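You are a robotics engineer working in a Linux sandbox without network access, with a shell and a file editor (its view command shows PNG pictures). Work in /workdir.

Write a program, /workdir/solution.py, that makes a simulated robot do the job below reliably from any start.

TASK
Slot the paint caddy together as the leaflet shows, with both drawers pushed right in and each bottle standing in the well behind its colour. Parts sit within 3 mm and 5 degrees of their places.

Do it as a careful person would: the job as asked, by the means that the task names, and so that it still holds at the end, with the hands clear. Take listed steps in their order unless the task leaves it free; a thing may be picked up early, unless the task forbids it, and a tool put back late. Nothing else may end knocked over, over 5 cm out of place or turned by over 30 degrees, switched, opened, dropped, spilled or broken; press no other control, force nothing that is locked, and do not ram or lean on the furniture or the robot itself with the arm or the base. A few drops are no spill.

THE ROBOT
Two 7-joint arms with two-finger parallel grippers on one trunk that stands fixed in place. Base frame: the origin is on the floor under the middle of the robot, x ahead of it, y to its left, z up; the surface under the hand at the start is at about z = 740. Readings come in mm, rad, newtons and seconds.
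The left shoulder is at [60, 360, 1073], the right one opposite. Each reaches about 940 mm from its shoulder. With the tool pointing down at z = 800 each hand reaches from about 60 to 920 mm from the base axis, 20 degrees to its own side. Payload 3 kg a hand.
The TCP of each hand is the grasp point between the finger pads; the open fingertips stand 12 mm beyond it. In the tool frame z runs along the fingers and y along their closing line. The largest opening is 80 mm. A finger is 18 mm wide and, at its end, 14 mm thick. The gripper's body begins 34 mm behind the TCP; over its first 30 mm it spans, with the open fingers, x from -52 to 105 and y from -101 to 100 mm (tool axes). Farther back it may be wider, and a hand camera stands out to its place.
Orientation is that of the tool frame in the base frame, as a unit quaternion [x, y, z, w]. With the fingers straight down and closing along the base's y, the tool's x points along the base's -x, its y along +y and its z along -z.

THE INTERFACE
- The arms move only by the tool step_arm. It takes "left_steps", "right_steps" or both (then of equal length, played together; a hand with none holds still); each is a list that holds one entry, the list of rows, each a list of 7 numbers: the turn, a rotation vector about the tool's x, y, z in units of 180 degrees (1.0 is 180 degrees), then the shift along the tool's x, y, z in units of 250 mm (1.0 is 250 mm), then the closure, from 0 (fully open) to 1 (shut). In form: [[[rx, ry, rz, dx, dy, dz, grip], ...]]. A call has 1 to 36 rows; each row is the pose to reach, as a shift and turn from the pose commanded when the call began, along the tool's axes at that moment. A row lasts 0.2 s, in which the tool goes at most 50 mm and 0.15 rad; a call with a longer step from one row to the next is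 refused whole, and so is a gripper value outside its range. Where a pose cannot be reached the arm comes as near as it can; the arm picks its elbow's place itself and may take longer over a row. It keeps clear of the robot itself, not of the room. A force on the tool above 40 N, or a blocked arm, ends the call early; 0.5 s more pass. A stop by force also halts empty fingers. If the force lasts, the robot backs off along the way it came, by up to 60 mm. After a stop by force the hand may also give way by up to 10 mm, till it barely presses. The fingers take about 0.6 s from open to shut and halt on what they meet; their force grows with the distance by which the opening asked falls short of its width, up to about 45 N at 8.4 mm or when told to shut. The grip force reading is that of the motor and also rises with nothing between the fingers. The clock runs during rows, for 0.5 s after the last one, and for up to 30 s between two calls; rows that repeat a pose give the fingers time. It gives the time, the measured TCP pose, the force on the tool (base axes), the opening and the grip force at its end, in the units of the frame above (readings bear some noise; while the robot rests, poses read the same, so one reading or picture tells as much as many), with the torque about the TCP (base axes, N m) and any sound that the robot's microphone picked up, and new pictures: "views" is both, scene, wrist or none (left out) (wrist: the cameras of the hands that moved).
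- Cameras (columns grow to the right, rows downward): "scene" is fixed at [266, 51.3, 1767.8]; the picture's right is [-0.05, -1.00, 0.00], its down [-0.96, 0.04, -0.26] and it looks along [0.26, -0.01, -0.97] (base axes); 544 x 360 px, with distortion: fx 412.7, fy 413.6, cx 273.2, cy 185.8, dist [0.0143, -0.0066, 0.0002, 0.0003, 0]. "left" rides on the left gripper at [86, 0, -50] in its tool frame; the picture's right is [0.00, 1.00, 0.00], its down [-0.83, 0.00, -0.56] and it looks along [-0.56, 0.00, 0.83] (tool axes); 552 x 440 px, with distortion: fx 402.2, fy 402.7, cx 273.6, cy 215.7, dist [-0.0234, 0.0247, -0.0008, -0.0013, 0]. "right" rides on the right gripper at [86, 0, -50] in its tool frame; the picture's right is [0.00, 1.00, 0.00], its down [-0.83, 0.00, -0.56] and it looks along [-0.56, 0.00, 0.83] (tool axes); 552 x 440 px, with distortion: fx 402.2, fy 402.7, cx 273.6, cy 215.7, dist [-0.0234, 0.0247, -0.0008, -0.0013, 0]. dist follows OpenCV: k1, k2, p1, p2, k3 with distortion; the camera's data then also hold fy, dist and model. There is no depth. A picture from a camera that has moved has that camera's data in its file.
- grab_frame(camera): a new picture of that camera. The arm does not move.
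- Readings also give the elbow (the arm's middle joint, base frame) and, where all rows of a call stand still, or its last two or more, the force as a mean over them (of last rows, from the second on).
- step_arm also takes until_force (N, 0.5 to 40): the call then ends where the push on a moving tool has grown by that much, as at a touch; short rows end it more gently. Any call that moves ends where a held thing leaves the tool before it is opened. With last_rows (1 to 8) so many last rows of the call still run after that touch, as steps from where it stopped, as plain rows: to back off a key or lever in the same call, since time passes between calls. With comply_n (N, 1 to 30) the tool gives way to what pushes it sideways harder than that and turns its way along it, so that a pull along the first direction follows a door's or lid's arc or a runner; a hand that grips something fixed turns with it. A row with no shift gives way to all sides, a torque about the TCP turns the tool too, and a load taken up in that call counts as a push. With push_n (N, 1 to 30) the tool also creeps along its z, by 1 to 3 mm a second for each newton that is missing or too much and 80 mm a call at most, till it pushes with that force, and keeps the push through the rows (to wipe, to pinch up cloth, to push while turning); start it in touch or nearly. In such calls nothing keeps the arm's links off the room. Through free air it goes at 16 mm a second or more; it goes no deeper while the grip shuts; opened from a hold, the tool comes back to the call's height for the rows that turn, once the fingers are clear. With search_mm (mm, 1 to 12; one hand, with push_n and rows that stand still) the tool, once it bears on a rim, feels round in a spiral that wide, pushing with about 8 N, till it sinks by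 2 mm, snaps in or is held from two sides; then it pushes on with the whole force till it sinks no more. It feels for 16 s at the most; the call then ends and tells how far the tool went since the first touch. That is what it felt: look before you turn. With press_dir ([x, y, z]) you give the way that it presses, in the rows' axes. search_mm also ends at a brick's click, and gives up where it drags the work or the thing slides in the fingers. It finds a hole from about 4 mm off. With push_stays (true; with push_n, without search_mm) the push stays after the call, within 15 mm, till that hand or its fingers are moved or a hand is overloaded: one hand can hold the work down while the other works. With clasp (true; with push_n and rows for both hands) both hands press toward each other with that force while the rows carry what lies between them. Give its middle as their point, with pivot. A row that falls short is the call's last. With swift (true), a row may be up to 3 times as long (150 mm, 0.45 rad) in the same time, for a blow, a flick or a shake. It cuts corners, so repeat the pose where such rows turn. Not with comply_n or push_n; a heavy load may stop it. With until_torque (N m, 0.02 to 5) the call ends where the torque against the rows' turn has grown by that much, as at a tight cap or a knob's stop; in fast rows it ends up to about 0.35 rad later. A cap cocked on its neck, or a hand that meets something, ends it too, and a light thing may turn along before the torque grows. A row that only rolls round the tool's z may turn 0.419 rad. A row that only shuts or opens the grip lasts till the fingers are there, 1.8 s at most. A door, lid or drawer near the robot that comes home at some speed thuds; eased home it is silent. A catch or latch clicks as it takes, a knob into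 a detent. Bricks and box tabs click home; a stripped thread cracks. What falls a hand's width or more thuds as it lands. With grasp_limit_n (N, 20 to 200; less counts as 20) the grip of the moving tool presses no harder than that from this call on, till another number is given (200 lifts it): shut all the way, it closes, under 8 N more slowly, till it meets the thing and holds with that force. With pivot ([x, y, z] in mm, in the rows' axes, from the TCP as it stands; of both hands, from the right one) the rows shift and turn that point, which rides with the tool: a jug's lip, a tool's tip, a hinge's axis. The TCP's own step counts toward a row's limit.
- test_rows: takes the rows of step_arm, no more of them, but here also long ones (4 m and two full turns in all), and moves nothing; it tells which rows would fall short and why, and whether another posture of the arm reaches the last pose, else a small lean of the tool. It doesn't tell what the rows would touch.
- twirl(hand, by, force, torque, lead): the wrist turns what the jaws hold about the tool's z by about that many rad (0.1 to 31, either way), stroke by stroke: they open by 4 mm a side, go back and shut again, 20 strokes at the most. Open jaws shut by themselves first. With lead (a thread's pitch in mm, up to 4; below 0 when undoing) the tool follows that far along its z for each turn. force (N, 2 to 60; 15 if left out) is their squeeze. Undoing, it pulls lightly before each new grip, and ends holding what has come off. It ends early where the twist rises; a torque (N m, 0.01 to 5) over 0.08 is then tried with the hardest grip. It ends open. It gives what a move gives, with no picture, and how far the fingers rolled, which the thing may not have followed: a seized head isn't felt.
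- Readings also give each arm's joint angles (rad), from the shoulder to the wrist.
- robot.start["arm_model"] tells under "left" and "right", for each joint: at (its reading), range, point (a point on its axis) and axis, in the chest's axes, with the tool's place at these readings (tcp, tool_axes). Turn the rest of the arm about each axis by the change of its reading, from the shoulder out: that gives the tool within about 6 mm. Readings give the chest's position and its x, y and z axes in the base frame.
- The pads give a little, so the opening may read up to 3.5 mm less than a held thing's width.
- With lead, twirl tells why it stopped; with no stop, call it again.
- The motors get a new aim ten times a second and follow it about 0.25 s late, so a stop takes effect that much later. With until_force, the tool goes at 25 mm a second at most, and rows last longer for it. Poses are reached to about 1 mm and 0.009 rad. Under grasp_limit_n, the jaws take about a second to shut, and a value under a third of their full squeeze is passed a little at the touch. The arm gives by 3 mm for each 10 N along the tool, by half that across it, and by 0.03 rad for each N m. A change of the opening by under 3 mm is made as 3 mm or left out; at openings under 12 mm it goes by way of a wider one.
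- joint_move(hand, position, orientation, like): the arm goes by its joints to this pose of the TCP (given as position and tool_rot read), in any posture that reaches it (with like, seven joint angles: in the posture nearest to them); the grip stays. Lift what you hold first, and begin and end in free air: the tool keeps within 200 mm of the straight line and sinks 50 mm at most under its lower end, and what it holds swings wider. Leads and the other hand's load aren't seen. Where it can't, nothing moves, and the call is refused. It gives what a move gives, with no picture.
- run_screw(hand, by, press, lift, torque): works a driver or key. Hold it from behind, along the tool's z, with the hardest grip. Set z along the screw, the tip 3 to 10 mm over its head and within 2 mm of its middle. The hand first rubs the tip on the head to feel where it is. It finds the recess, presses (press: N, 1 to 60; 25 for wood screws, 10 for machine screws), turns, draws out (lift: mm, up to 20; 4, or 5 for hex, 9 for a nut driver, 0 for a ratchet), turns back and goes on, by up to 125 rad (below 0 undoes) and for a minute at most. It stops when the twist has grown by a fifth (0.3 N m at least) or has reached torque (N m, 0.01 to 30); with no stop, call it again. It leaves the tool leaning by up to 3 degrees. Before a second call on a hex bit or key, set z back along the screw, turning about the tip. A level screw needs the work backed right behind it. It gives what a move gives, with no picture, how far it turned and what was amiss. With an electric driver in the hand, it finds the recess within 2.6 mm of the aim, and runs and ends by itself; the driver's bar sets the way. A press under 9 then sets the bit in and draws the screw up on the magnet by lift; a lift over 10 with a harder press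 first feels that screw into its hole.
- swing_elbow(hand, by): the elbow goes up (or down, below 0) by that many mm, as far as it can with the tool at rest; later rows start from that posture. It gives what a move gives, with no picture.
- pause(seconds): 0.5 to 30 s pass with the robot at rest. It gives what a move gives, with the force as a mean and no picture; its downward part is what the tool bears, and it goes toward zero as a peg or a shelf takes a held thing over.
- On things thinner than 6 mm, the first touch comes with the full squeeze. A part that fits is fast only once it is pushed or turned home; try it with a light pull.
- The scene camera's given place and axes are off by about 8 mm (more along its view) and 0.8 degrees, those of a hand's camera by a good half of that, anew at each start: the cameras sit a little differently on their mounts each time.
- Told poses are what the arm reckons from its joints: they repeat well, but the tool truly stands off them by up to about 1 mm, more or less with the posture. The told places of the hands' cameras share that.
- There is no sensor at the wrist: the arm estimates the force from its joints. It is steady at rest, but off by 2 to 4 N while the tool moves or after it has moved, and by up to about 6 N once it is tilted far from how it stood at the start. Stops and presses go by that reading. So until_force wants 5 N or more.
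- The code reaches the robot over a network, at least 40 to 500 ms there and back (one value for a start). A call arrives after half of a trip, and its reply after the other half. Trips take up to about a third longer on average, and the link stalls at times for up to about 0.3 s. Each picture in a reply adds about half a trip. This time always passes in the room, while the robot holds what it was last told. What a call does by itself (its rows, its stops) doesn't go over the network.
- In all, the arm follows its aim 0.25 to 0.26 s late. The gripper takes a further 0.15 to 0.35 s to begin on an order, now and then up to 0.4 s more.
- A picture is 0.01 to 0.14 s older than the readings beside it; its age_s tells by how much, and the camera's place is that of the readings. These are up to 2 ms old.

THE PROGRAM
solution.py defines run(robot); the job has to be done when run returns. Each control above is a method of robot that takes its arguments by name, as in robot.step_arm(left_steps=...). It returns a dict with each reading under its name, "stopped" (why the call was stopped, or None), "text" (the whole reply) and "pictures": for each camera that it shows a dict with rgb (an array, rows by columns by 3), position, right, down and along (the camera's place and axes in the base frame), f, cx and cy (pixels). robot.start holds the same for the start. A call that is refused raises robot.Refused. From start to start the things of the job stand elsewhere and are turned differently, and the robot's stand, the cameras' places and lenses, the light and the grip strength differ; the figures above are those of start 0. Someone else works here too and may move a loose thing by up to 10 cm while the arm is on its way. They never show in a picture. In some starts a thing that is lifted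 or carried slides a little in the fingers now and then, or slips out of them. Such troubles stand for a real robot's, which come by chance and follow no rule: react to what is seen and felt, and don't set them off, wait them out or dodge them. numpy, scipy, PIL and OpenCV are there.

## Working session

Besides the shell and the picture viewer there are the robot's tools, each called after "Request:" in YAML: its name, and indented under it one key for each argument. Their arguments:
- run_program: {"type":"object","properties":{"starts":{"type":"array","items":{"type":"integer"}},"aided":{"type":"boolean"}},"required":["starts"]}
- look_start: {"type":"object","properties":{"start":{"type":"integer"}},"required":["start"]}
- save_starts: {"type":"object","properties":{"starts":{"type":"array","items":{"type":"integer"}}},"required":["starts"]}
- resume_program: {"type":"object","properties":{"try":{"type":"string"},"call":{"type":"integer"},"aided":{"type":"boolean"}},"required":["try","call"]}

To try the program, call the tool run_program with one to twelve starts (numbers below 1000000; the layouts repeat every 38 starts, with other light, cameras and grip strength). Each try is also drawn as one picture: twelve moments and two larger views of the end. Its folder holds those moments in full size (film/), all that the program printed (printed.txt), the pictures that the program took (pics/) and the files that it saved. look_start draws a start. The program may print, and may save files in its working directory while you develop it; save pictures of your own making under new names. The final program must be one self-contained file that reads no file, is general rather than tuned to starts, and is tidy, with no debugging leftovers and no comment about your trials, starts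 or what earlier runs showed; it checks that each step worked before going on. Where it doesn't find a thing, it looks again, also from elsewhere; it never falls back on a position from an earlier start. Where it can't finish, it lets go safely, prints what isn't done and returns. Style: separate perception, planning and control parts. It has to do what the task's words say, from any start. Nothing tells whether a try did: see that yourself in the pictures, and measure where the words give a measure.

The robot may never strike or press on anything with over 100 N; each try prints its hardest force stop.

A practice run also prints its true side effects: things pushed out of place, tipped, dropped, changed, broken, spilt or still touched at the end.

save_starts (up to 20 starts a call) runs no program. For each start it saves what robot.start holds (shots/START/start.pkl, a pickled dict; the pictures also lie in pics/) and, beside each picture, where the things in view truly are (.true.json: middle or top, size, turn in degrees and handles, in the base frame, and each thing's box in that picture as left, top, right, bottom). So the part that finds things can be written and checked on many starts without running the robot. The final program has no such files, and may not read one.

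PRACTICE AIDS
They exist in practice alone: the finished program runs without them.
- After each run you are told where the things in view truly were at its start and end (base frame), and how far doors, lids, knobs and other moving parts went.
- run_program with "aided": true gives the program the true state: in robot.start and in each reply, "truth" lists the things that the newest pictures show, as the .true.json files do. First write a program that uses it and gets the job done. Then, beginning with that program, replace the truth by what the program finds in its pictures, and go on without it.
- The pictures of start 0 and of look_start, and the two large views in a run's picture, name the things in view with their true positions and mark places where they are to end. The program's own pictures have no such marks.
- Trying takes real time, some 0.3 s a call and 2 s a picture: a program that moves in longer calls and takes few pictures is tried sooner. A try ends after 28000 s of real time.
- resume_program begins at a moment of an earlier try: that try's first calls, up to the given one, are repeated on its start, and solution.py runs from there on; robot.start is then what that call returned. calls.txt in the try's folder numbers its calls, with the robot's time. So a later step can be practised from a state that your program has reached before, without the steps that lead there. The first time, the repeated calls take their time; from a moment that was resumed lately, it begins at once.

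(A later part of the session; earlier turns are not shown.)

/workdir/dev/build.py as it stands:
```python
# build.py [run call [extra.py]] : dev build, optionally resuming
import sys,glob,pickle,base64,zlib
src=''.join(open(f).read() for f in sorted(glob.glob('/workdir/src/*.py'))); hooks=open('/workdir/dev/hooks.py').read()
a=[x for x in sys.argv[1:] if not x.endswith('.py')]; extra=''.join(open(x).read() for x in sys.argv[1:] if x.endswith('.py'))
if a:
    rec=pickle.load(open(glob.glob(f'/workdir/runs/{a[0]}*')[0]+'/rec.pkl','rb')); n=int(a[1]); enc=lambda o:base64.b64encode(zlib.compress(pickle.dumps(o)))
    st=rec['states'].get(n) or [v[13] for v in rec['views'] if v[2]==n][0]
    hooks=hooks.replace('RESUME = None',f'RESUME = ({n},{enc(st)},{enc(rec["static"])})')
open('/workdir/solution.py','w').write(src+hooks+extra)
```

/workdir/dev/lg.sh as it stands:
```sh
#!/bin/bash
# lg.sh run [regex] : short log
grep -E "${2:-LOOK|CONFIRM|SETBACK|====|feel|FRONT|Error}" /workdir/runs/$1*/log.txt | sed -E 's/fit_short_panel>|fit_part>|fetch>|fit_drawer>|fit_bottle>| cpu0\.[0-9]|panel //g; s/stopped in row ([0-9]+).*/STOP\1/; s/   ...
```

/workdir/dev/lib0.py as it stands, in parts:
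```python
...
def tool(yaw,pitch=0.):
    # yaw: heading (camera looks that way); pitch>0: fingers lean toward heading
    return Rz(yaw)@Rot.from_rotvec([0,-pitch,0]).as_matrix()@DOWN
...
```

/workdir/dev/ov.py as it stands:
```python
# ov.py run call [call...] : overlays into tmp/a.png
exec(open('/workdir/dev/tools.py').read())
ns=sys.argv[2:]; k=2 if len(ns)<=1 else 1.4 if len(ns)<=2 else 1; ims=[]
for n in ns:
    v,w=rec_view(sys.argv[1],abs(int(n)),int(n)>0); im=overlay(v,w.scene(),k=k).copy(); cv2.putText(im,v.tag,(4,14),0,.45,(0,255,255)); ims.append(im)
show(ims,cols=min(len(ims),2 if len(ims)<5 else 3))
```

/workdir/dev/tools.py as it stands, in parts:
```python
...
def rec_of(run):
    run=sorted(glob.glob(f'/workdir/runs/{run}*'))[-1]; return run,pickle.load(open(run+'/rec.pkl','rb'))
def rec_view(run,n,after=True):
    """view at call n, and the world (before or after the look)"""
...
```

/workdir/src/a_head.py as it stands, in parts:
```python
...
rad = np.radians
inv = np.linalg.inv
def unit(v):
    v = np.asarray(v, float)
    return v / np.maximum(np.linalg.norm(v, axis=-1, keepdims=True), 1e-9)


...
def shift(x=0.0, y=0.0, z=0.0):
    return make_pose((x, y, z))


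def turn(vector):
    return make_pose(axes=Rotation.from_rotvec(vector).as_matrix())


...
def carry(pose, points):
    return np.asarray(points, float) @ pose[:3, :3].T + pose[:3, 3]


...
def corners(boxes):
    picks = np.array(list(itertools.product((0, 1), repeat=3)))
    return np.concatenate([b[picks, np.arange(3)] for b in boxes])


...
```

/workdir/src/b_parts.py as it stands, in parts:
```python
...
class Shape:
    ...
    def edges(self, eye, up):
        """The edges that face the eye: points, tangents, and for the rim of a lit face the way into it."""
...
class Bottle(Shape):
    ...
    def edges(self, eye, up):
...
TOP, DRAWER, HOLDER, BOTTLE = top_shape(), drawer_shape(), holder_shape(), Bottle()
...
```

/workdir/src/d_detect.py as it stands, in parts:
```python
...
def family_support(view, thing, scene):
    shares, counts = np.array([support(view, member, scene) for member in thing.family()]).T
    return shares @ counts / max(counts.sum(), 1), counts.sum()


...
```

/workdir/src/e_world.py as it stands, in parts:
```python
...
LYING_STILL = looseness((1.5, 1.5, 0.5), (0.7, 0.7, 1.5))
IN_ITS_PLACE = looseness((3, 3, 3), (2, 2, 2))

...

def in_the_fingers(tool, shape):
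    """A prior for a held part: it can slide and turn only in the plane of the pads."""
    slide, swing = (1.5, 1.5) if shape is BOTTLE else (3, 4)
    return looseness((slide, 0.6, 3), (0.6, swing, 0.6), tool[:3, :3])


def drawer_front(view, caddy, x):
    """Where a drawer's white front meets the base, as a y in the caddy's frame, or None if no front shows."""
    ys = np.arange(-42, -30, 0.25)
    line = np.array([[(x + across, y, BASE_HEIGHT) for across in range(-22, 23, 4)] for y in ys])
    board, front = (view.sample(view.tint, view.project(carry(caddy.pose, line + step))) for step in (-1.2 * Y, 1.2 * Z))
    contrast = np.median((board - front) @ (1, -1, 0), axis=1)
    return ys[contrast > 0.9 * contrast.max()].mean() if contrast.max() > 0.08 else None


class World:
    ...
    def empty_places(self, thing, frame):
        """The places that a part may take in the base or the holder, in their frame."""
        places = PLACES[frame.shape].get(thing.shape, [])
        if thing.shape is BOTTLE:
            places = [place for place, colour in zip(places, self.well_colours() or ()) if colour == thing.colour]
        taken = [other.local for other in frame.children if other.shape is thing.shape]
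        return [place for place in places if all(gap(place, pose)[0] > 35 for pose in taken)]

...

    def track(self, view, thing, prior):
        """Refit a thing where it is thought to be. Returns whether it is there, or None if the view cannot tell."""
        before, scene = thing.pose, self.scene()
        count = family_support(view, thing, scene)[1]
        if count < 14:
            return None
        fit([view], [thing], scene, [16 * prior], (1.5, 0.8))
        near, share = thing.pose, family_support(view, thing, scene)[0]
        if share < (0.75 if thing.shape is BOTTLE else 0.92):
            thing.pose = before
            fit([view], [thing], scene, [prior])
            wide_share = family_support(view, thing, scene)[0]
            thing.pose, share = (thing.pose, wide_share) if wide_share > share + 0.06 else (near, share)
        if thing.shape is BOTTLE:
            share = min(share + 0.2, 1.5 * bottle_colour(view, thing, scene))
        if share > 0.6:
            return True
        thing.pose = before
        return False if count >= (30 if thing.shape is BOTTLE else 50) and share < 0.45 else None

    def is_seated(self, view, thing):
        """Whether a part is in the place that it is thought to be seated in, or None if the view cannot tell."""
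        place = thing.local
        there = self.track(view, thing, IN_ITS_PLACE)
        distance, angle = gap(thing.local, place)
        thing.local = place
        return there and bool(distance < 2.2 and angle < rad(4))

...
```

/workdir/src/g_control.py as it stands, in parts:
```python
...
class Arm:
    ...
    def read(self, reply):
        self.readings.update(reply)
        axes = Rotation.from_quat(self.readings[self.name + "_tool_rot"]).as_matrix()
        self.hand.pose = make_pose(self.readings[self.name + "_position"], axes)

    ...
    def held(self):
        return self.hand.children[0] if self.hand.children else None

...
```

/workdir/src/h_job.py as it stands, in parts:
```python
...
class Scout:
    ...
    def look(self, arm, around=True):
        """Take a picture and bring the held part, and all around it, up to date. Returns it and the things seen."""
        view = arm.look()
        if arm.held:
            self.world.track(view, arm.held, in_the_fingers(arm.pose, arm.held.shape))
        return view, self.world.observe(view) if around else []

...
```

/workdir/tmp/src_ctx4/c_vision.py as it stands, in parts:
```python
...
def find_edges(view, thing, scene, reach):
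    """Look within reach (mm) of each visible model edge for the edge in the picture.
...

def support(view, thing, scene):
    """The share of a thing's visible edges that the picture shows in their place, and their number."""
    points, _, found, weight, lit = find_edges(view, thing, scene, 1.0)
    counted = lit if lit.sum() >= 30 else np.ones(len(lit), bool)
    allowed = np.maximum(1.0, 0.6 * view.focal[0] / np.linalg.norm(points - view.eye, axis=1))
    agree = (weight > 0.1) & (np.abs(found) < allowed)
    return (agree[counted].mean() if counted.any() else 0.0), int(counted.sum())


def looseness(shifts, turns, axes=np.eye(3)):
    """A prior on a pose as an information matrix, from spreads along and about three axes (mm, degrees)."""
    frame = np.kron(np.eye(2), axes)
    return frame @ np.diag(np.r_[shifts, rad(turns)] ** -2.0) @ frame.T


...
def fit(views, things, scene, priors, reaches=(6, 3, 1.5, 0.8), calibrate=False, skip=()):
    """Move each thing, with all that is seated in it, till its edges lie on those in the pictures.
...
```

```bash
cd /workdir && cat dev/tools.py | head -80; grep -n "def family_support" -A12 src/d_detect.py; grep -n "def bottle_colour" -A16 src/d_detect.py
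```

```text
import glob,pickle,json,sys,os,time
exec(''.join(open(f).read() for f in sorted(glob.glob('/workdir/src/*.py'))))
np.set_printoptions(precision=2,suppress=True,linewidth=160)
def toolpose(r,h): return make_pose(r[h+'_position'],Rotation.from_quat(r[h+'_tool_rot']).as_matrix())
def old_views(run,mounts):
    out=[]
    for p in pickle.load(open(f'/workdir/runs/{run}/shots.pkl','rb')):
        h=p['hand']; v=View(p,mounts[h],toolpose(p['reading'],h),p['reading'][h+'_grip_width']); v.hand=h; v.tag=p['tag']; out.append(v)
    return out
def true_things(lst):
    out=[]
    for t in lst:
        n=t['name']; c=t['centre']; y=rad(t['yaw'])
        for key,sh,z in (('caddy base',BASE,740),('caddy top',TOP,740),('drawer',DRAWER,740),('holder',HOLDER,740),('wash',BOTTLE,740),('short',SHORT_PANEL,778),('back panel',BACK_PANEL,778)):
            if key in n: out.append(Thing(n,sh,flat_pose(c[0],c[1],y,z)))
    return out
def overlay(view,things,scene=None,k=2,crop=None):
    im=cv2.resize(view.rgb.astype(np.uint8)[...,::-1],None,fx=k,fy=k,interpolation=cv2.INTER_CUBIC)
    for t in things:
        P,N,f,w,lit=find_edges(view,t,scene or things,1.0)
        if not len(P): continue
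        for u,ff,ww,l in zip(view.project(P),f,w,lit):
            col=(0,0,255) if ww<.1 or abs(ff)>1.2 else (0,255,0) if l else (255,255,0)
            cv2.circle(im,tuple(np.round(((u+.5)*k-.5)*16).astype(int)),16,col,-1,cv2.LINE_AA,4)
    return im[::-1,::-1]
def show(ims,name='a',cols=2):
    ims=list(ims)
    while len(ims)%cols: ims.append(0*ims[0])
    cv2.imwrite(f'/workdir/tmp/{name}.png',np.vstack([np.hstack(ims[i:i+cols]) for i in range(0,len(ims),cols)]))
def desc(t): return '%s %s yaw %.2f tilt %s'%(t.name,t.pose[:3,3],np.degrees(yaw_of(t.pose)),np.degrees(t.pose[:2,2]))

def load_views(run,mounts=None):
    mounts=mounts or {'left':Mount(),'right':Mount()}; out=[]
    for rec in pickle.load(open(f'/workdir/runs/{run}/views.pkl','rb')):
        h,tag,rgb,told,tool,opening,focal,centre,dist=rec[:9]
        if rgb.ndim==1: rgb=cv2.imdecode(rgb,1)
        v=View.__new__(View); v.rgb=rgb.astype(np.float32); v.told,v.tool,v.opening,v.focal,v.centre,v.distortion=told,tool,opening,focal,centre,dist
        v.mount=mounts[h]; v.error=np.zeros(6); v.memo={}; v.hand=h; v.tag=tag; v.extra=rec[9:]; out.append(v)
    return out
def start_truth(i):
    tt={}
    for c in ('scene','left','right'):
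        for t in json.load(open(f'/workdir/shots/{i%38}/pics/000_{c}.true.json'))['things']: tt[t['name'],tuple(t['centre'])]=t
    return list(tt.values())
class FakeArm:
    def __init__(s,name,st):
        s.name=name; s.reach=Reach(st['arm_model'][name],make_pose(st['chest position']))
ST0=pickle.load(open('/workdir/shots/0/start.pkl','rb'))
def true_world(i):
    tt=start_truth(i); w=World(); T=true_things(tt); w.missing=[]
    by=lambda sh:[t for t in T if t.shape is sh]
    ok=len(by(HOLDER))==1 and len(by(BASE))==1 and len(by(TOP))==1 and len(by(DRAWER))==2 and len(by(BOTTLE))==3
    for mine,sh in (([w.holder],HOLDER),([w.base],BASE),([w.top],TOP),(w.drawers,DRAWER)):
        for k,m in enumerate(mine):
            if k<len(by(sh)): m.pose=by(sh)[k].pose
            else: w.missing.append(m)
    for b in w.bottles:
        c=[t for t in by(BOTTLE) if b.colour in t.name]
        if c: b.pose=c[0].pose
        else: w.missing.append(b)
    dx,dy=DXY[i%38]
    lx,lyaw=LEAF[i%38]; w.leaflet.pose=leaflet_pose(lx,10+dy,lyaw); w.leaflet.shape=leaflet_shape((-240,240))
    w.bare=(FLOOR_PLAN[...,0]>max(250+dx,280))&(FLOOR_PLAN[...,0]<lx)&(FLOOR_PLAN[...,1]>-500+dy)&(FLOOR_PLAN[...,1]<390+dy)
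    return w,ok
DXY={}
for i in range(38):
    for t in start_truth(i):
        for n,c in (('clamp bar',(680,475)),('pink mould half',(580,510)),('model barrel',(475,-615)),('figurine',(565,-605)),('model altar',(655,-610)),('sealed casting stone tub',(950,355))):
            if t['name']==n: DXY[i]=(t['centre'][0]-c[0],t['centre'][1]-c[1])
    DXY.setdefault(i,(50,0))

if os.path.exists('/workdir/tmp/leaf.pkl'): LEAF,DXY=pickle.load(open('/workdir/tmp/leaf.pkl','rb'))
def draw(w,title='',k=.5):
    im=np.full((400,560,3),255,np.uint8); px=lambda P:np.c_[280-P[:,1]*k,(1100-P[:,0])*k].round().astype(np.int32)
    im[tuple(px(FLOOR_PLAN[w.bare]).T[::-1].clip(0,[[399],[559]]))]=200
    for s in (1,-1): cv2.circle(im,tuple(px(np.array([[60,360*s,0]]))[0].tolist()),int(800*k),(255,150,0),1)
    for t in w.scene()+[w.leaflet]:
        col={'red':(0,0,255),'green':(0,160,0),'blue':(255,0,0)}.get(t.colour,(0,0,0))
        for b in t.shape.boxes[:1] if t.shape in (BOTTLE,) else t.shape.boxes:
            P=carry(t.pose,corners([b])); P=P[P[:,2]<900] if t is w.leaflet else P
141:def family_support(view, thing, scene):
142-    shares, counts = np.array([support(view, member, scene) for member in thing.family()]).T
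143-    return shares @ counts / max(counts.sum(), 1), counts.sum()
144-
145-
146-def overlaps(thing, others):
147-    """Whether a thing is where another one is already known to be."""
148-    for other in others:
149-        near = carry(inv(other.pose) @ thing.pose, thing.shape.boxes[0].mean(0))
150-        low, high = other.shape.corners.min(0), other.shape.corners.max(0)
151-        if other.root() is not thing and ((near > low - 1) & (near < high + 1)).all():
152-            return True
153-    return False
106:def bottle_colour(view, bottle, scene):
107-    """The share of a bottle's visible body, above and below the label, that has its colour."""
108-    points = np.vstack([np.c_[circle(12, sides=12), np.full(12, z)] for z in (6, 12, 38, 43)])
109-    facing = (points * (1, 1, 0) / 12 * unit(carry(inv(bottle.pose), view.eye) - points)).sum(1) > 0.2
110-    share = patch(view, view.mask(bottle.colour), bottle, points[facing], scene) if facing.any() else None
111-    return 1.0 if share is None else share
112-
113-
114-def dot_colours(view, top, scene):
115-    """The colour of the dot before each well, or None where it is hidden or is none of the three."""
116-    colours = []
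117-    for x in WELL_X:
118-        points = np.c_[circle(2.5, x, DOT_Y, 6), np.full(6, PLATE)]
119-        red, blue, _ = tint if (tint := patch(view, view.tint, top, points, scene)) is not None else (0.2, -0.2, 0)
120-        colours.append("red" if red > 0.5 else "blue" if blue > 0.05 and red < 0 else "green" if red < -0.08 else None)
121-    return colours
122-
```

```bash
cd /workdir && python - <<'E'
p='src/e_world.py'; s=open(p).read()
s=s.replace('''def drawer_front(view''','''def slid_poses(tool, pose):
    """Where a held part may have slid to between the pads."""
    across, pivot = tool[:3, 1], shift(*tool[:3, 3])
    down = unit(across[2] * across - Z)
    return [shift(*distance * down) @ pivot @ turn(angle * across) @ inv(pivot) @ pose
            for angle in rad((0, -7, 7)) for distance in range(0, 25, 4)][1:]


def drawer_front(view''')
old=s[s.index('    def track(self, view, thing, prior):'):s.index('        if thing.shape is BOTTLE:\n            share = min(share + 0.2')]
new='''    def track(self, view, thing, prior, guesses=()):
        """Refit a thing where it is thought to be, and at other guesses if that fits badly.

        Returns whether it is there, or None if the view cannot tell.
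        """
        before, scene = thing.pose, self.scene()
        count = family_support(view, thing, scene)[1]
        if count < 14:
            return None
        fit([view], [thing], scene, [16 * prior], (1.5, 0.8))
        share = family_support(view, thing, scene)[0]
        fits = [(share, share, thing.pose)]
        for guess in (before, *guesses) if share < (0.75 if thing.shape is BOTTLE else 0.92) else ():
            thing.pose = guess
            fit([view], [thing], scene, [prior], (6, 3, 1.5, 0.8) if guess is before else (3, 1.5, 0.8))
            share = family_support(view, thing, scene)[0]
            fits.append((share - (0.06 if guess is before else MARGIN), share, thing.pose))
        _, share, thing.pose = max(fits, key=lambda option: option[0])
'''
s=s.replace(old,new).replace('IN_ITS_PLACE =','MARGIN = 0.1\nIN_ITS_PLACE =')
open(p,'w').write(s)
p='src/h_job.py'; s=open(p).read()
s=s.replace("in_the_fingers(arm.pose, arm.held.shape))","in_the_fingers(arm.pose, arm.held.shape), slid_poses(arm.pose, arm.held.pose))")
open(p,'w').write(s)
E
grep -n "def rec_view" -B6 -A22 dev/tools.py
```

```text
83-    cv2.putText(im,title,(5,20),0,.6,(0,0,0)); return im[30:370,60:500] if not title else cv2.putText(im[30:370,60:500].copy(),title,(5,20),0,.6,(0,0,0))
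84-
85-import functools
86-@functools.cache
87-def rec_of(run):
88-    run=sorted(glob.glob(f'/workdir/runs/{run}*'))[-1]; return run,pickle.load(open(run+'/rec.pkl','rb'))
89:def rec_view(run,n,after=True):
90-    """view at call n, and the world (before or after the look)"""
91-    path,rec=rec_of(run); r=[v for v in rec['views'] if v[2]==n][0]
92-    h,tag,_,told,tool,opening,focal,centre,dist,err,cast,s0,s1,st=r
93-    v=View.__new__(View); pics=[f for f in sorted(glob.glob(f'{path}/pics/*.png'),key=lambda f:int(os.path.basename(f).split('_')[0])) if 'scene' not in f and not os.path.basename(f).startswith('000')]; pics=pics[len(pics)-len(rec['views']):]
94-    f=pics[[x[2] for x in rec['views']].index(n)]; assert h in f; v.rgb=cv2.imread(f)[...,::-1].astype(np.float32)
95-    v.told,v.tool,v.opening,v.focal,v.centre,v.distortion=told,tool,opening,focal,centre,dist
96-    v.mount=Mount(); v.mount.error=err; v.mount.cast=cast; v.error=np.zeros(6); v.memo={}; v.hand=h; v.tag=tag
97-    w=World(); hands=[Thing('right hand',None),Thing('left hand',None)]; allp=w.parts+hands
98-    for t,(p,loc,ch) in zip(allp,st['parts']): t.parent=None if p is None else allp[p]; t.children=[allp[c] for c in ch]; t.local=loc
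99-    for t,f in zip(allp,st.get('fallen',[])): t.fallen=f
100-    w.site=st.get('site'); w.missing=[allp[k] for k in st['missing']]; w.bare=np.unpackbits(st['bare'])[:w.bare.size].reshape(w.bare.shape).astype(bool)
101-    w.leaflet.pose=st['leaf'][0]; w.leaflet.shape=leaflet_shape(tuple(st['leaf'][1])); w.dot_votes=st['votes']
102-    if after and s1:
103-        for k,p in sorted(s1,key=lambda kp:w.parts[kp[0]].parent is not None): w.parts[k].pose=p
104-        w.missing=[t for k,t in enumerate(w.parts) if t.parent is None and k not in dict(s1)]
105-    return v,w
```

```bash
cd /workdir && cat > dev/e15.py <<'E'
# multi-start held tracking on recorded views, with made-up slides
exec(open('/workdir/dev/tools.py').read())
rng=np.random.default_rng(0); out={}
for path in sorted(glob.glob(f'/workdir/runs/{sys.argv[1]}*')):
    run=os.path.basename(path); rec=rec_of(run)[1]; truth=dict(rec['truth']); n=0
    for r in rec['views']:
        st=r[13]; held=[k for k,(p,_,_) in enumerate(st['parts'][:12]) if p is not None and p>=12]
        if not held or r[12] is None or r[2] not in truth: continue
        n+=1
        if n%2 or (run=='020_start4' and n>10): continue
        v,w=rec_view(run,r[2],False); t=w.parts[held[0]]; p0=t.pose; mid=(t.shape.corners.min(0)+t.shape.corners.max(0))/2
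        key={'panel':t.name.split()[0],'bottle':t.colour,'drawer':'drawer','top':'caddy top'}[t.shape.kind]
        T=[x for x in truth[r[2]] if key in x['name']]
        if not T: continue
        T=min(T,key=lambda x:np.linalg.norm(np.array(x['centre'])-carry(p0,mid)))
        row=[]
        for s in (0,rng.uniform(4,16)):
            t.pose=shift(z=s)@p0; t0=time.time(); ok=w.track(v,t,in_the_fingers(v.tool,t.shape),slid_poses(v.tool,t.pose))
            e=(carry(t.pose,mid)-T['centre'])@v.tool[:3,:3]; row.append(np.abs(e).max()); row.append(family_support(v,t,w.scene())[0]); dt=time.time()-t0
            if np.abs(e).max()>2.2: print(run,r[2],r[1][-14:],t.name,'s %.0f'%s,e.round(1),ok,'sup %.2f'%row[-1],'%.1fs'%dt,flush=True)
        out.setdefault(t.shape.kind+t.name[0]*(t.shape.kind=='panel'),[]).append(row)
for k,v in out.items(): v=np.array(v); print(k,len(v),'bad',(v[:,[0,2]]>2.2).sum(0),'sup',np.percentile(v[:,1],[0,10,50]).round(2))
E
timeout 570 python dev/e15.py 020 2>&1 | tail -60
```

```text
020_start1 275 n>line_up>look red bottle s 0 [ 3.6 -0.4 -3.6] True sup 0.86 0.4s
020_start1 275 n>line_up>look red bottle s 4 [ 4.8 -0.2 -5.1] True sup 0.89 0.4s
020_start3 108 n>line_up>look back panel s 6 [ 1.1  0.4 -3.7] True sup 0.90 0.2s
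020_start3 244 n>line_up>look blue bottle s 4 [ 1.4  0.4 -4. ] None sup 0.41 0.4s
020_start3 260 n>line_up>look green bottle s 5 [ 2.9  0.2 -1.4] True sup 0.91 0.4s
panels 11 bad [0 0] sup [0.83 0.89 0.93]
panelb 2 bad [0 1] sup [0.81 0.83 0.89]
top 2 bad [0 0] sup [0.9  0.91 0.95]
drawer 7 bad [0 0] sup [0.99 0.99 1.  ]
bottle 6 bad [1 3] sup [0.82 0.83 0.88]
```

```bash
cd /workdir && python dev/e11.py 020_start1;python dev/e11.py 020_start3; grep -nE "^ 2(6[5-9]|7|8)" runs/020_start1/log.txt | grep -v END | cut -c1-220; python dev/ov.py 020_start1 -275 275
```

```text
start1 239  t_in>hover>expect>look blue bottle err [2.  0.4 0.5] tilt 0.3 0 moved 0 lean 30.0
317: 265  434.4 r LOOK fetch>pick>grip>expect panel holder:0.6/0.1 base:0.3/0.1 red bottle:0.2/0.0  cpu0.3
318: 266  436.1 r fetch>pick>grip>move 4 [727.4, -108.9, 841.8] F [-1, 1, 1] w 48.2 
319: 267  439.4 r fetch>pick>grip>feel 14 [727.8, -109.3, 788.8] F [-1, 2, 0] w 48.2 
320: 268  439.4 r LOOK fit_part>fetch>pick>grip base:0.5/0.6 red bottle:0.6/0.0  cpu0.2
321: 269  441.5 r pick>grip>close_on>set_opening 2 [727.9, -109.3, 789.0] F [0, 2, 0] w 23.2 
322: 270  442.7 r fit_part>fetch>pick>move 3 [728.0, -109.6, 800.3] F [-1, 2, -1] w 23.2 
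323: 271  444.6 r fetch>pick>lift>move 7 [727.8, -109.6, 950.2] F [-1, 1, 0] w 23.2 
324: 272  448.4 r hover>travel>go>move 16 [650.3, 16.5, 950.4] F [0, 1, 0] w 23.2 
325: 273  448.4 r LOOK fit_part>slot_in>hover>expect panel holder:0.8/0.1 base:0.4/0.7 HELD red bottle d=[0.44 0.06 1.21] r=[ 0.02 -0.53  0.  ] sup=[ 0.91 68.  ]  cpu0.2
326: 274  451.0 r fit_part>slot_in>line_up>move 9 [650.6, 17.5, 877.3] F [-1, 1, -1] w 23.2 
327: 275  451.0 r LOOK fit_bottle>fit_part>slot_in>line_up panel holder:1.3/0.2 base:0.5/0.4 HELD red bottle d=[ 0.   -0.05  0.69] r=[ 0.03 -0.13  0.  ] sup=[ 0.8 44. ]  cpu0.3
328: 276  453.2 r fit_bottle>fit_part>slot_in>feel 5 [651.2, 17.3, 860.9] F [0, 1, 0] w 23.2 stopped in row 5 the force on the tool changed by as muc
329: 277  454.3 r fit_part>slot_in>let_go>set_opening 2 [651.2, 17.2, 860.8] F [0, 1, 0] w 48.2 
330: 278  455.6 r fit_part>slot_in>lift>move 4 [650.6, 18.2, 913.6] F [0, 1, 0] w 48.2 
331: 279  455.6 r LOOK attempt>fit_bottle>fit_part>slot_in panel holder:1.0/0.3 base:0.6/0.4  cpu0.2
332: 279  455.6 CONFIRM red bottle True [ 0.62 -0.16  0.39] [0.07 0.3  0.  ] [ 0.95 76.  ]
333: 279  455.6 ===== inspect
334: 280  457.4 r inspect>view_front>view_point>set_opening 2 [650.6, 18.1, 913.2] F [1, 1, 0] w 80.0 
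335: 281  460.5 r view_point>travel>go>move 13 [562.1, -0.6, 921.1] F [0, 0, 0] w 80.0 
336: 282  460.5 r LOOK attempt>inspect>view_front>view_point panel holder:0.4/0.1 base:1.0/0.3  cpu0.3
337: 282  460.5 FRONT -37.375
338: 282  460.5 FRONT -37.25
339: 282  460.5 CONFIRM red bottle True [ 0.53 -0.12  0.45] [ 0.07  0.03 -0.  ] [ 0.87 85.  ]
340: 282  460.5 CONFIRM green bottle True [ 0.27 -0.16  0.38] [ 0.05  0.1  -0.  ] [ 0.94 86.  ]
341: 282  460.5 CONFIRM blue bottle True [0.3  0.03 0.18] [-0.02  0.35  0.  ] [ 0.92 84.  ]
342: 282  460.5 ===== recover
343: 283  464.2 r attempt>withdraw>go>move 13 [399.8, -478.7, 1081.7] F [0, 0, 1] w 80.0 
```

View /workdir/tmp/a.png

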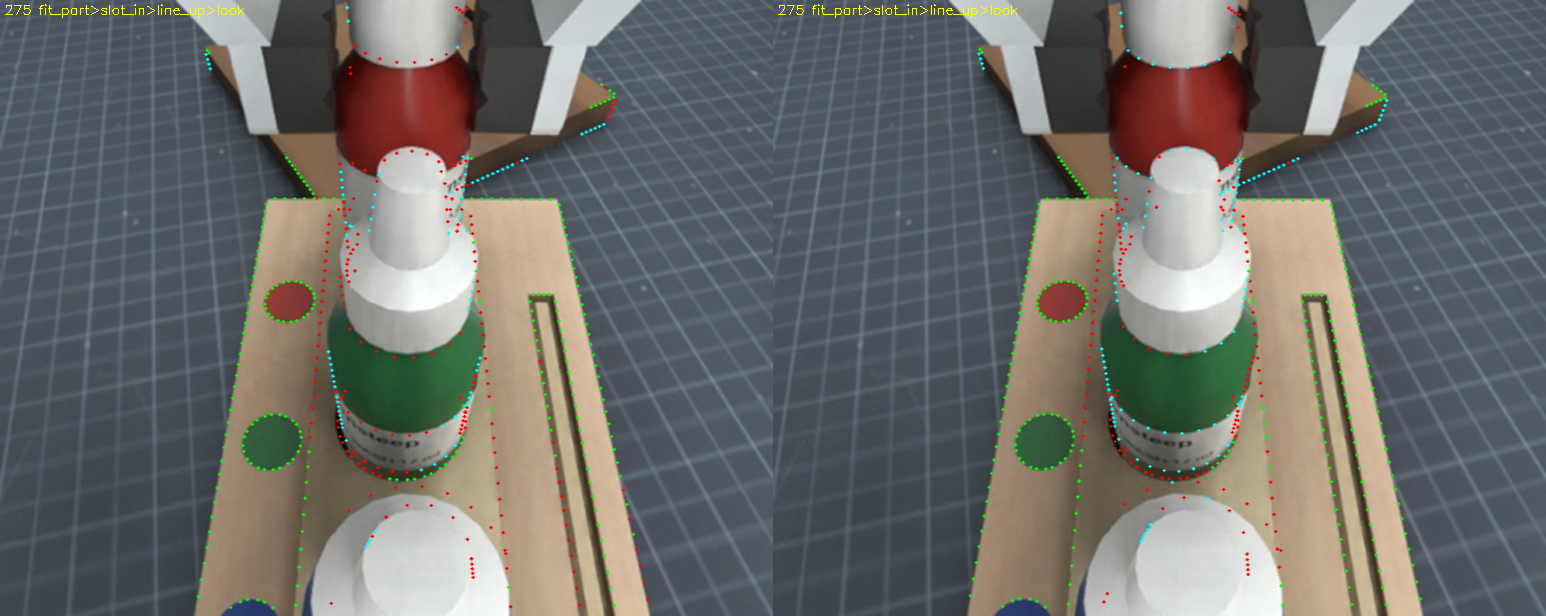

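```bash
cd /workdir && cat > dev/e15.py <<'E'
# held tracking on recorded views, with made-up slides
exec(open('/workdir/dev/tools.py').read())
if len(sys.argv)>3: exec(open(sys.argv[3]).read())
rng=np.random.default_rng(0); out={}; every=int(sys.argv[2])
for path in sorted(glob.glob(f'/workdir/runs/{sys.argv[1]}*')):
    run=os.path.basename(path); rec=rec_of(run)[1]; truth=dict(rec['truth']); n=0
    for r in rec['views']:
        st=r[13]; held=[k for k,(p,_,_) in enumerate(st['parts'][:12]) if p is not None and p>=12]
        if not held or r[12] is None or r[2] not in truth: continue
        n+=1
        if n%every or (run=='020_start4' and n>10): continue
        v,w=rec_view(run,r[2],False); t=w.parts[held[0]]; p0=t.pose; mid=(t.shape.corners.min(0)+t.shape.corners.max(0))/2
        key={'panel':t.name.split()[0],'bottle':t.colour,'drawer':'drawer','top':'caddy top'}[t.shape.kind]
        T=[x for x in truth[r[2]] if key in x['name']]
        if not T: continue
        T=min(T,key=lambda x:np.linalg.norm(np.array(x['centre'])-carry(p0,mid)))
        e0=(carry(p0,mid)-T['centre'])@v.tool[:3,:3]
        if np.abs(e0).max()>1.6 and run!='020_start4': continue
        row=[]
        for s in (0,rng.uniform(3,16)):
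            t.pose=shift(z=s)@p0; t0=time.time(); w.track_held(v,t)
            e=carry(t.pose,mid)-T['centre']; row+=[np.hypot(*e[:2]),abs(e[2])]; dt=time.time()-t0
            if np.hypot(*e[:2])>2 or abs(e[2])>2.5: print(run,r[2],r[1][-14:],t.name,'s %.0f'%s,e.round(1),'%.1fs'%dt,flush=True)
        out.setdefault(t.shape.kind+t.name[0]*(t.shape.kind=='panel'),[]).append(row)
for k,v in out.items(): v=np.array(v); print(k,len(v),'median',np.median(v,0).round(2),'p90',np.percentile(v,90,axis=0).round(2),'max',v.max(0).round(1))
E
python - <<'E'
p='/workdir/src/e_world.py'; s=open(p).read()
old=s[s.index('    def track(self, view, thing, prior, guesses=()):'):s.index('        if thing.shape is BOTTLE:\n            share = min(share + 0.2')]
new='''    def track(self, view, thing, prior):
        """Refit a thing where it is thought to be. Returns whether it is there, or None if the view cannot tell."""
        before, scene = thing.pose, self.scene()
        count = family_support(view, thing, scene)[1]
        if count < 14:
            return None
        fit([view], [thing], scene, [16 * prior], (1.5, 0.8))
        near, share = thing.pose, family_support(view, thing, scene)[0]
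        if share < (0.75 if thing.shape is BOTTLE else 0.92):
            thing.pose = before
            fit([view], [thing], scene, [prior])
            wide_share = family_support(view, thing, scene)[0]
            thing.pose, share = (thing.pose, wide_share) if wide_share > share + 0.06 else (near, share)
'''
s=s.replace(old,new).replace('MARGIN = 0.1\n','')
old=s[s.index('def in_the_fingers'):s.index('def drawer_front(view')]
new='''def in_the_fingers(tool, slide, swing):
    """A prior for a held part: it can slide and turn only in the plane of the pads, and slides most easily down."""
    across = tool[:3, 1]
    up = unit(Z - across[2] * across)
    return looseness((slide, 0.3, 2), (0.3, swing, 0.3), np.c_[np.cross(across, up), across, up])


'''
s=s.replace(old,new)
s=s.replace('''    def is_seated(self''','''    def track_held(self, view, thing):
        """Refit a held part. It may have slid down or swung between the pads, which shows in its crosswise edges."""
        before, tool, scene = thing.pose, view.tool, self.scene()
        slide, swing = (0.4, 0.4) if thing.shape is BOTTLE else (0.75, 1)
        if family_support(view, thing, scene)[1] < 14:
            return
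        fit([view], [thing], scene, [in_the_fingers(tool, slide, swing)], (1.5, 0.8))
        fits = [(even_support(view, thing, scene), thing.pose)]
        drops = [(drop, angle) for angle in ((0,) if thing.shape is BOTTLE else (0, -6, 6)) for drop in range(0, 22, 3)]
        for drop, angle in drops if fits[0][0] < 0.85 else ():
            thing.pose = shift(z=-drop) @ tool @ turn(Y * rad(angle)) @ inv(tool) @ before
            fit([view], [thing], scene, [in_the_fingers(tool, 2 * slide, 3 * swing)], (3, 1.5, 0.8))
            fits.append((even_support(view, thing, scene) - 0.1 - abs(angle) / 150, thing.pose))
        share, pose = max(fits, key=lambda option: option[0])
        thing.pose = pose if share > 0.45 else before

    def is_seated(self''')
open(p,'w').write(s)
p='/workdir/src/c_vision.py'; s=open(p).read()
old=s[s.index('def support(view'):s.index('def looseness(')]
new='''def agreement(view, thing, scene):
    """For a thing's visible edge points: which the picture shows in their place, which are lit rims, and their normals."""
    points, normals, found, weight, lit = find_edges(view, thing, scene, 1.0)
    allowed = np.maximum(1.0, 0.6 * view.focal[0] / np.linalg.norm(points - view.eye, axis=1))
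    return (weight > 0.1) & (np.abs(found) < allowed), lit, normals


def support(view, thing, scene):
    """The share of a thing's visible edges that the picture shows in their place, and their number."""
    agree, lit, _ = agreement(view, thing, scene)
    counted = agree[lit] if lit.sum() >= 30 else agree
    return (counted.mean() if len(counted) else 0.0), len(counted)


def even_support(view, thing, scene):
    """The like share, with the edges that run across the picture counting as much as those that run down it."""
    agree, _, normals = agreement(view, thing, scene)
    crosswise = np.abs(normals[:, 1]) > 0.7
    return np.mean([agree[group].sum() / (group.sum() + 1) for group in (crosswise, ~crosswise)])


'''
s=s.replace(old,new); open(p,'w').write(s)
p='/workdir/src/h_job.py'; s=open(p).read()
s=s.replace("self.world.track(view, arm.held, in_the_fingers(arm.pose, arm.held.shape), slid_poses(arm.pose, arm.held.pose))","self.world.track_held(view, arm.held)")
open(p,'w').write(s)
E
(timeout 570 python dev/e15.py 020 1 > tmp/f0.txt 2>&1 & timeout 570 python dev/e15.py 019 2 > tmp/f1.txt 2>&1; wait); tail -30 tmp/f0.txt tmp/f1.txt
```

```text
tail: option used in invalid context -- 3
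```

```bash
cd /workdir && cat tmp/f0.txt tmp/f1.txt | cut -c1-150
```

```text
020_start1 212 er_drawer>look drawer s 14 [-0.4 -0.1 13.2] 0.3s
020_start1 241 n>line_up>look blue bottle s 10 [ 1.5  2.1 -0.4] 0.2s
020_start3 163 er_drawer>look drawer s 12 [-0.3 -0.2 12.3] 0.2s
020_start3 215 er_drawer>look drawer s 9 [-0.2  0.2  9. ] 0.2s
020_start3 242 er>expect>look blue bottle s 15 [0.9 2.2 1.7] 0.2s
020_start3 244 n>line_up>look blue bottle s 15 [1.2 3.2 1.6] 0.2s
020_start3 258 er>expect>look green bottle s 8 [0.9 2.2 2. ] 0.2s
020_start3 260 n>line_up>look green bottle s 10 [0.9 2.7 1.4] 0.2s
panels 21 median [0.62 0.42 0.79 0.57] p90 [1.51 0.93 1.5  1.12] max [2.  2.1 1.9 1.5]
panelb 4 median [1.29 0.56 1.37 1.14] p90 [1.37 1.11 1.42 1.36] max [1.4 1.3 1.4 1.4]
top 4 median [0.88 0.45 0.88 0.45] p90 [1.05 0.61 1.05 0.61] max [1.1 0.7 1.1 0.7]
drawer 14 median [0.48 0.52 0.47 0.79] p90 [ 0.75  1.    0.8  11.27] max [ 0.9  1.1  1.  13.2]
bottle 8 median [0.85 0.37 2.4  1.31] p90 [1.58 1.16 3.06 1.81] max [1.6 1.3 3.4 2. ]
019_start11 206 er_drawer>look drawer s 11 [ 0.6  0.4 10.6] 0.2s
019_start12 147 er_drawer>look drawer s 5 [-0.7  0.   4.5] 0.2s
019_start12 152 er_drawer>look drawer s 14 [-0.2 -0.6 13.7] 0.2s
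019_start14 253 _in>hover>look green bottle s 8 [ 0.3 -2.2  0.9] 0.2s
019_start15 195 er_drawer>look drawer s 11 [ 0.4 -0.6  9.9] 0.3s
019_start15 234 er_drawer>look drawer s 8 [0.2 0.  7.8] 0.3s
019_start17 165 er_drawer>look drawer s 7 [ 0.1 -0.4  6.4] 0.3s
019_start17 214 er_drawer>look drawer s 6 [ 0.  -0.3  5.3] 0.3s
panels 25 median [0.81 0.3  0.89 0.31] p90 [1.18 0.87 1.24 1.36] max [1.3 1.4 1.5 1.5]
panelb 7 median [0.41 0.36 0.47 0.36] p90 [0.96 0.66 0.98 1.1 ] max [1.1 0.7 1.1 1.5]
top 11 median [0.69 0.64 0.69 0.64] p90 [0.99 0.96 0.99 0.94] max [1.3 1.2 1.3 1.2]
drawer 22 median [0.67 0.83 0.69 1.06] p90 [1.06 1.13 1.06 9.7 ] max [ 1.5  1.4  1.5 13.7]
bottle 12 median [0.62 0.36 1.11 0.29] p90 [1.36 1.01 1.89 0.85] max [1.5 1.2 2.2 1.7]
```

```bash
cd /workdir && python - <<'E'
p='/workdir/src/e_world.py'; s=open(p).read()
old=s[s.index('        before, tool, scene = thing.pose, view.tool'):s.index('        share, pose = max(fits')]
new='''        before, tool, scene, is_round = thing.pose, view.tool, self.scene(), thing.shape is BOTTLE
        if family_support(view, thing, scene)[1] < 14:
            return
        near, wide = (in_the_fingers(tool, *spread) for spread in (((0.4, 0.4), (0.2, 0.3)) if is_round else ((0.75, 1), (1.5, 3))))
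        fit([view], [thing], scene, [near], (1.5, 0.8))
        fits = [(even_support(view, thing, scene), thing.pose)]
        slips = itertools.product(range(0, 22, 3), (0,) if is_round else (0, -6, 6)) if fits[0][0] < 0.85 else ()
        for drop, angle in slips:
            thing.pose = shift(z=-drop) @ tool @ turn(Y * rad(angle)) @ inv(tool) @ before
            fit([view], [thing], scene, [wide], (3, 1.5, 0.8))
            fits.append((even_support(view, thing, scene) - 0.1 - abs(angle) / 150, thing.pose))
'''
s=s.replace(old,new); open(p,'w').write(s)
E
(timeout 570 python dev/e15.py 020 1 > tmp/f0.txt 2>&1 & timeout 570 python dev/e15.py 019 2 > tmp/f1.txt 2>&1; wait); cat tmp/f0.txt tmp/f1.txt | grep -v "drawer s"; dev/lg.sh 020_start3 "SETBACK|SPACE|PICK|=====" 170 | grep -v "= push"
```

```text
panels 21 median [0.62 0.42 0.79 0.57] p90 [1.51 0.93 1.5  1.12] max [2.  2.1 1.9 1.5]
panelb 4 median [1.29 0.56 1.37 1.14] p90 [1.37 1.11 1.42 1.36] max [1.4 1.3 1.4 1.4]
top 4 median [0.88 0.45 0.88 0.45] p90 [1.05 0.61 1.05 0.61] max [1.1 0.7 1.1 0.7]
drawer 14 median [0.48 0.52 0.47 0.79] p90 [ 0.75  1.    0.8  11.27] max [ 0.9  1.1  1.  13.2]
bottle 8 median [0.85 0.37 0.8  0.3 ] p90 [1.58 1.16 1.62 0.82] max [1.6 1.3 1.6 0.8]
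panels 25 median [0.81 0.3  0.89 0.31] p90 [1.18 0.87 1.24 1.36] max [1.3 1.4 1.5 1.5]
panelb 7 median [0.41 0.36 0.47 0.36] p90 [0.96 0.66 0.98 1.1 ] max [1.1 0.7 1.1 1.5]
top 11 median [0.69 0.64 0.69 0.64] p90 [0.99 0.96 0.99 0.94] max [1.3 1.2 1.3 1.2]
drawer 22 median [0.67 0.83 0.69 1.06] p90 [1.06 1.13 1.06 9.7 ] max [ 1.5  1.4  1.5 13.7]
bottle 12 median [0.62 0.36 0.71 0.45] p90 [1.36 1.01 1.23 0.69] max [1.5 1.2 1.3 1.4]
 31 63.2 ===== bring_holder_near
 31 63.2 ===== fit_part
 31 63.2 PICK short 0.5 l w6 lean 0>0 tcp [ 0. 0. 14.]
 51 103.0 ===== site_base
 63 129.6 ===== make_room
 63 129.6 ===== fit_part
 63 129.6 PICK short 0.8 l w6 lean 0>0 tcp [ 0. 0. 14.]
 80 161.5 ===== fit_part
 80 161.5 PICK short 0.9 l w6 lean 0>0 tcp [ 0. 0. 14.]
 96 190.3 ===== fit_part
 96 190.3 PICK back 0.0 l w6 lean 0>0 tcp [-26. 0. 14.]
 112 218.4 ===== fit_part
 112 218.4 PICK top 0.5 r w36 lean 0>0 tcp [19. -4. 22.]
 122 241.2 SETBACK pick>lift>move the top has slipped out of the fingers
 122 241.2 ===== recover
 130 258.2 ===== fit_part
 130 258.2 PICK top 0.5 r w36 lean 0>0 tcp [19. -4. 22.]
 147 289.3 ===== fit_drawer
 147 289.3 PICK drawer 0.1 r w58 lean 15>15 tcp [ 0. -21. 36.]
 178 352.4 ===== fit_drawer
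 178 352.4 ===== park
 178 352.4 PICK drawer 1.2 r w58 lean 0>0 tcp [ 0. 0. 40.]
 188 371.2 SETBACK set_down>travel>go>move the drawer has slipped out of the fingers
 188 371.2 ===== recover
 196 387.6 ===== fit_drawer
 196 387.6 PICK drawer 0.3 r w58 lean 15>15 tcp [ 0. -21. 36.]
 230 457.4 ===== fit_part
 230 457.4 PICK blue bottle 0.3 l w24 lean 0>0 tcp [ 0. 0. 49.]
 248 491.9 ===== fit_part
 248 491.9 PICK green bottle 0.1 l w24 lean 0>0 tcp [ 0. 0. 49.]
 264 521.7 ===== fit_part
 264 521.7 PICK red bottle 0.9 l w24 lean 15>15 tcp [ 0. 0. 51.]
 280 551.7 ===== inspect
 283 558.0 ===== recover
```

```bash
cd /workdir && python dev/build.py
```

```text
(no output)
```

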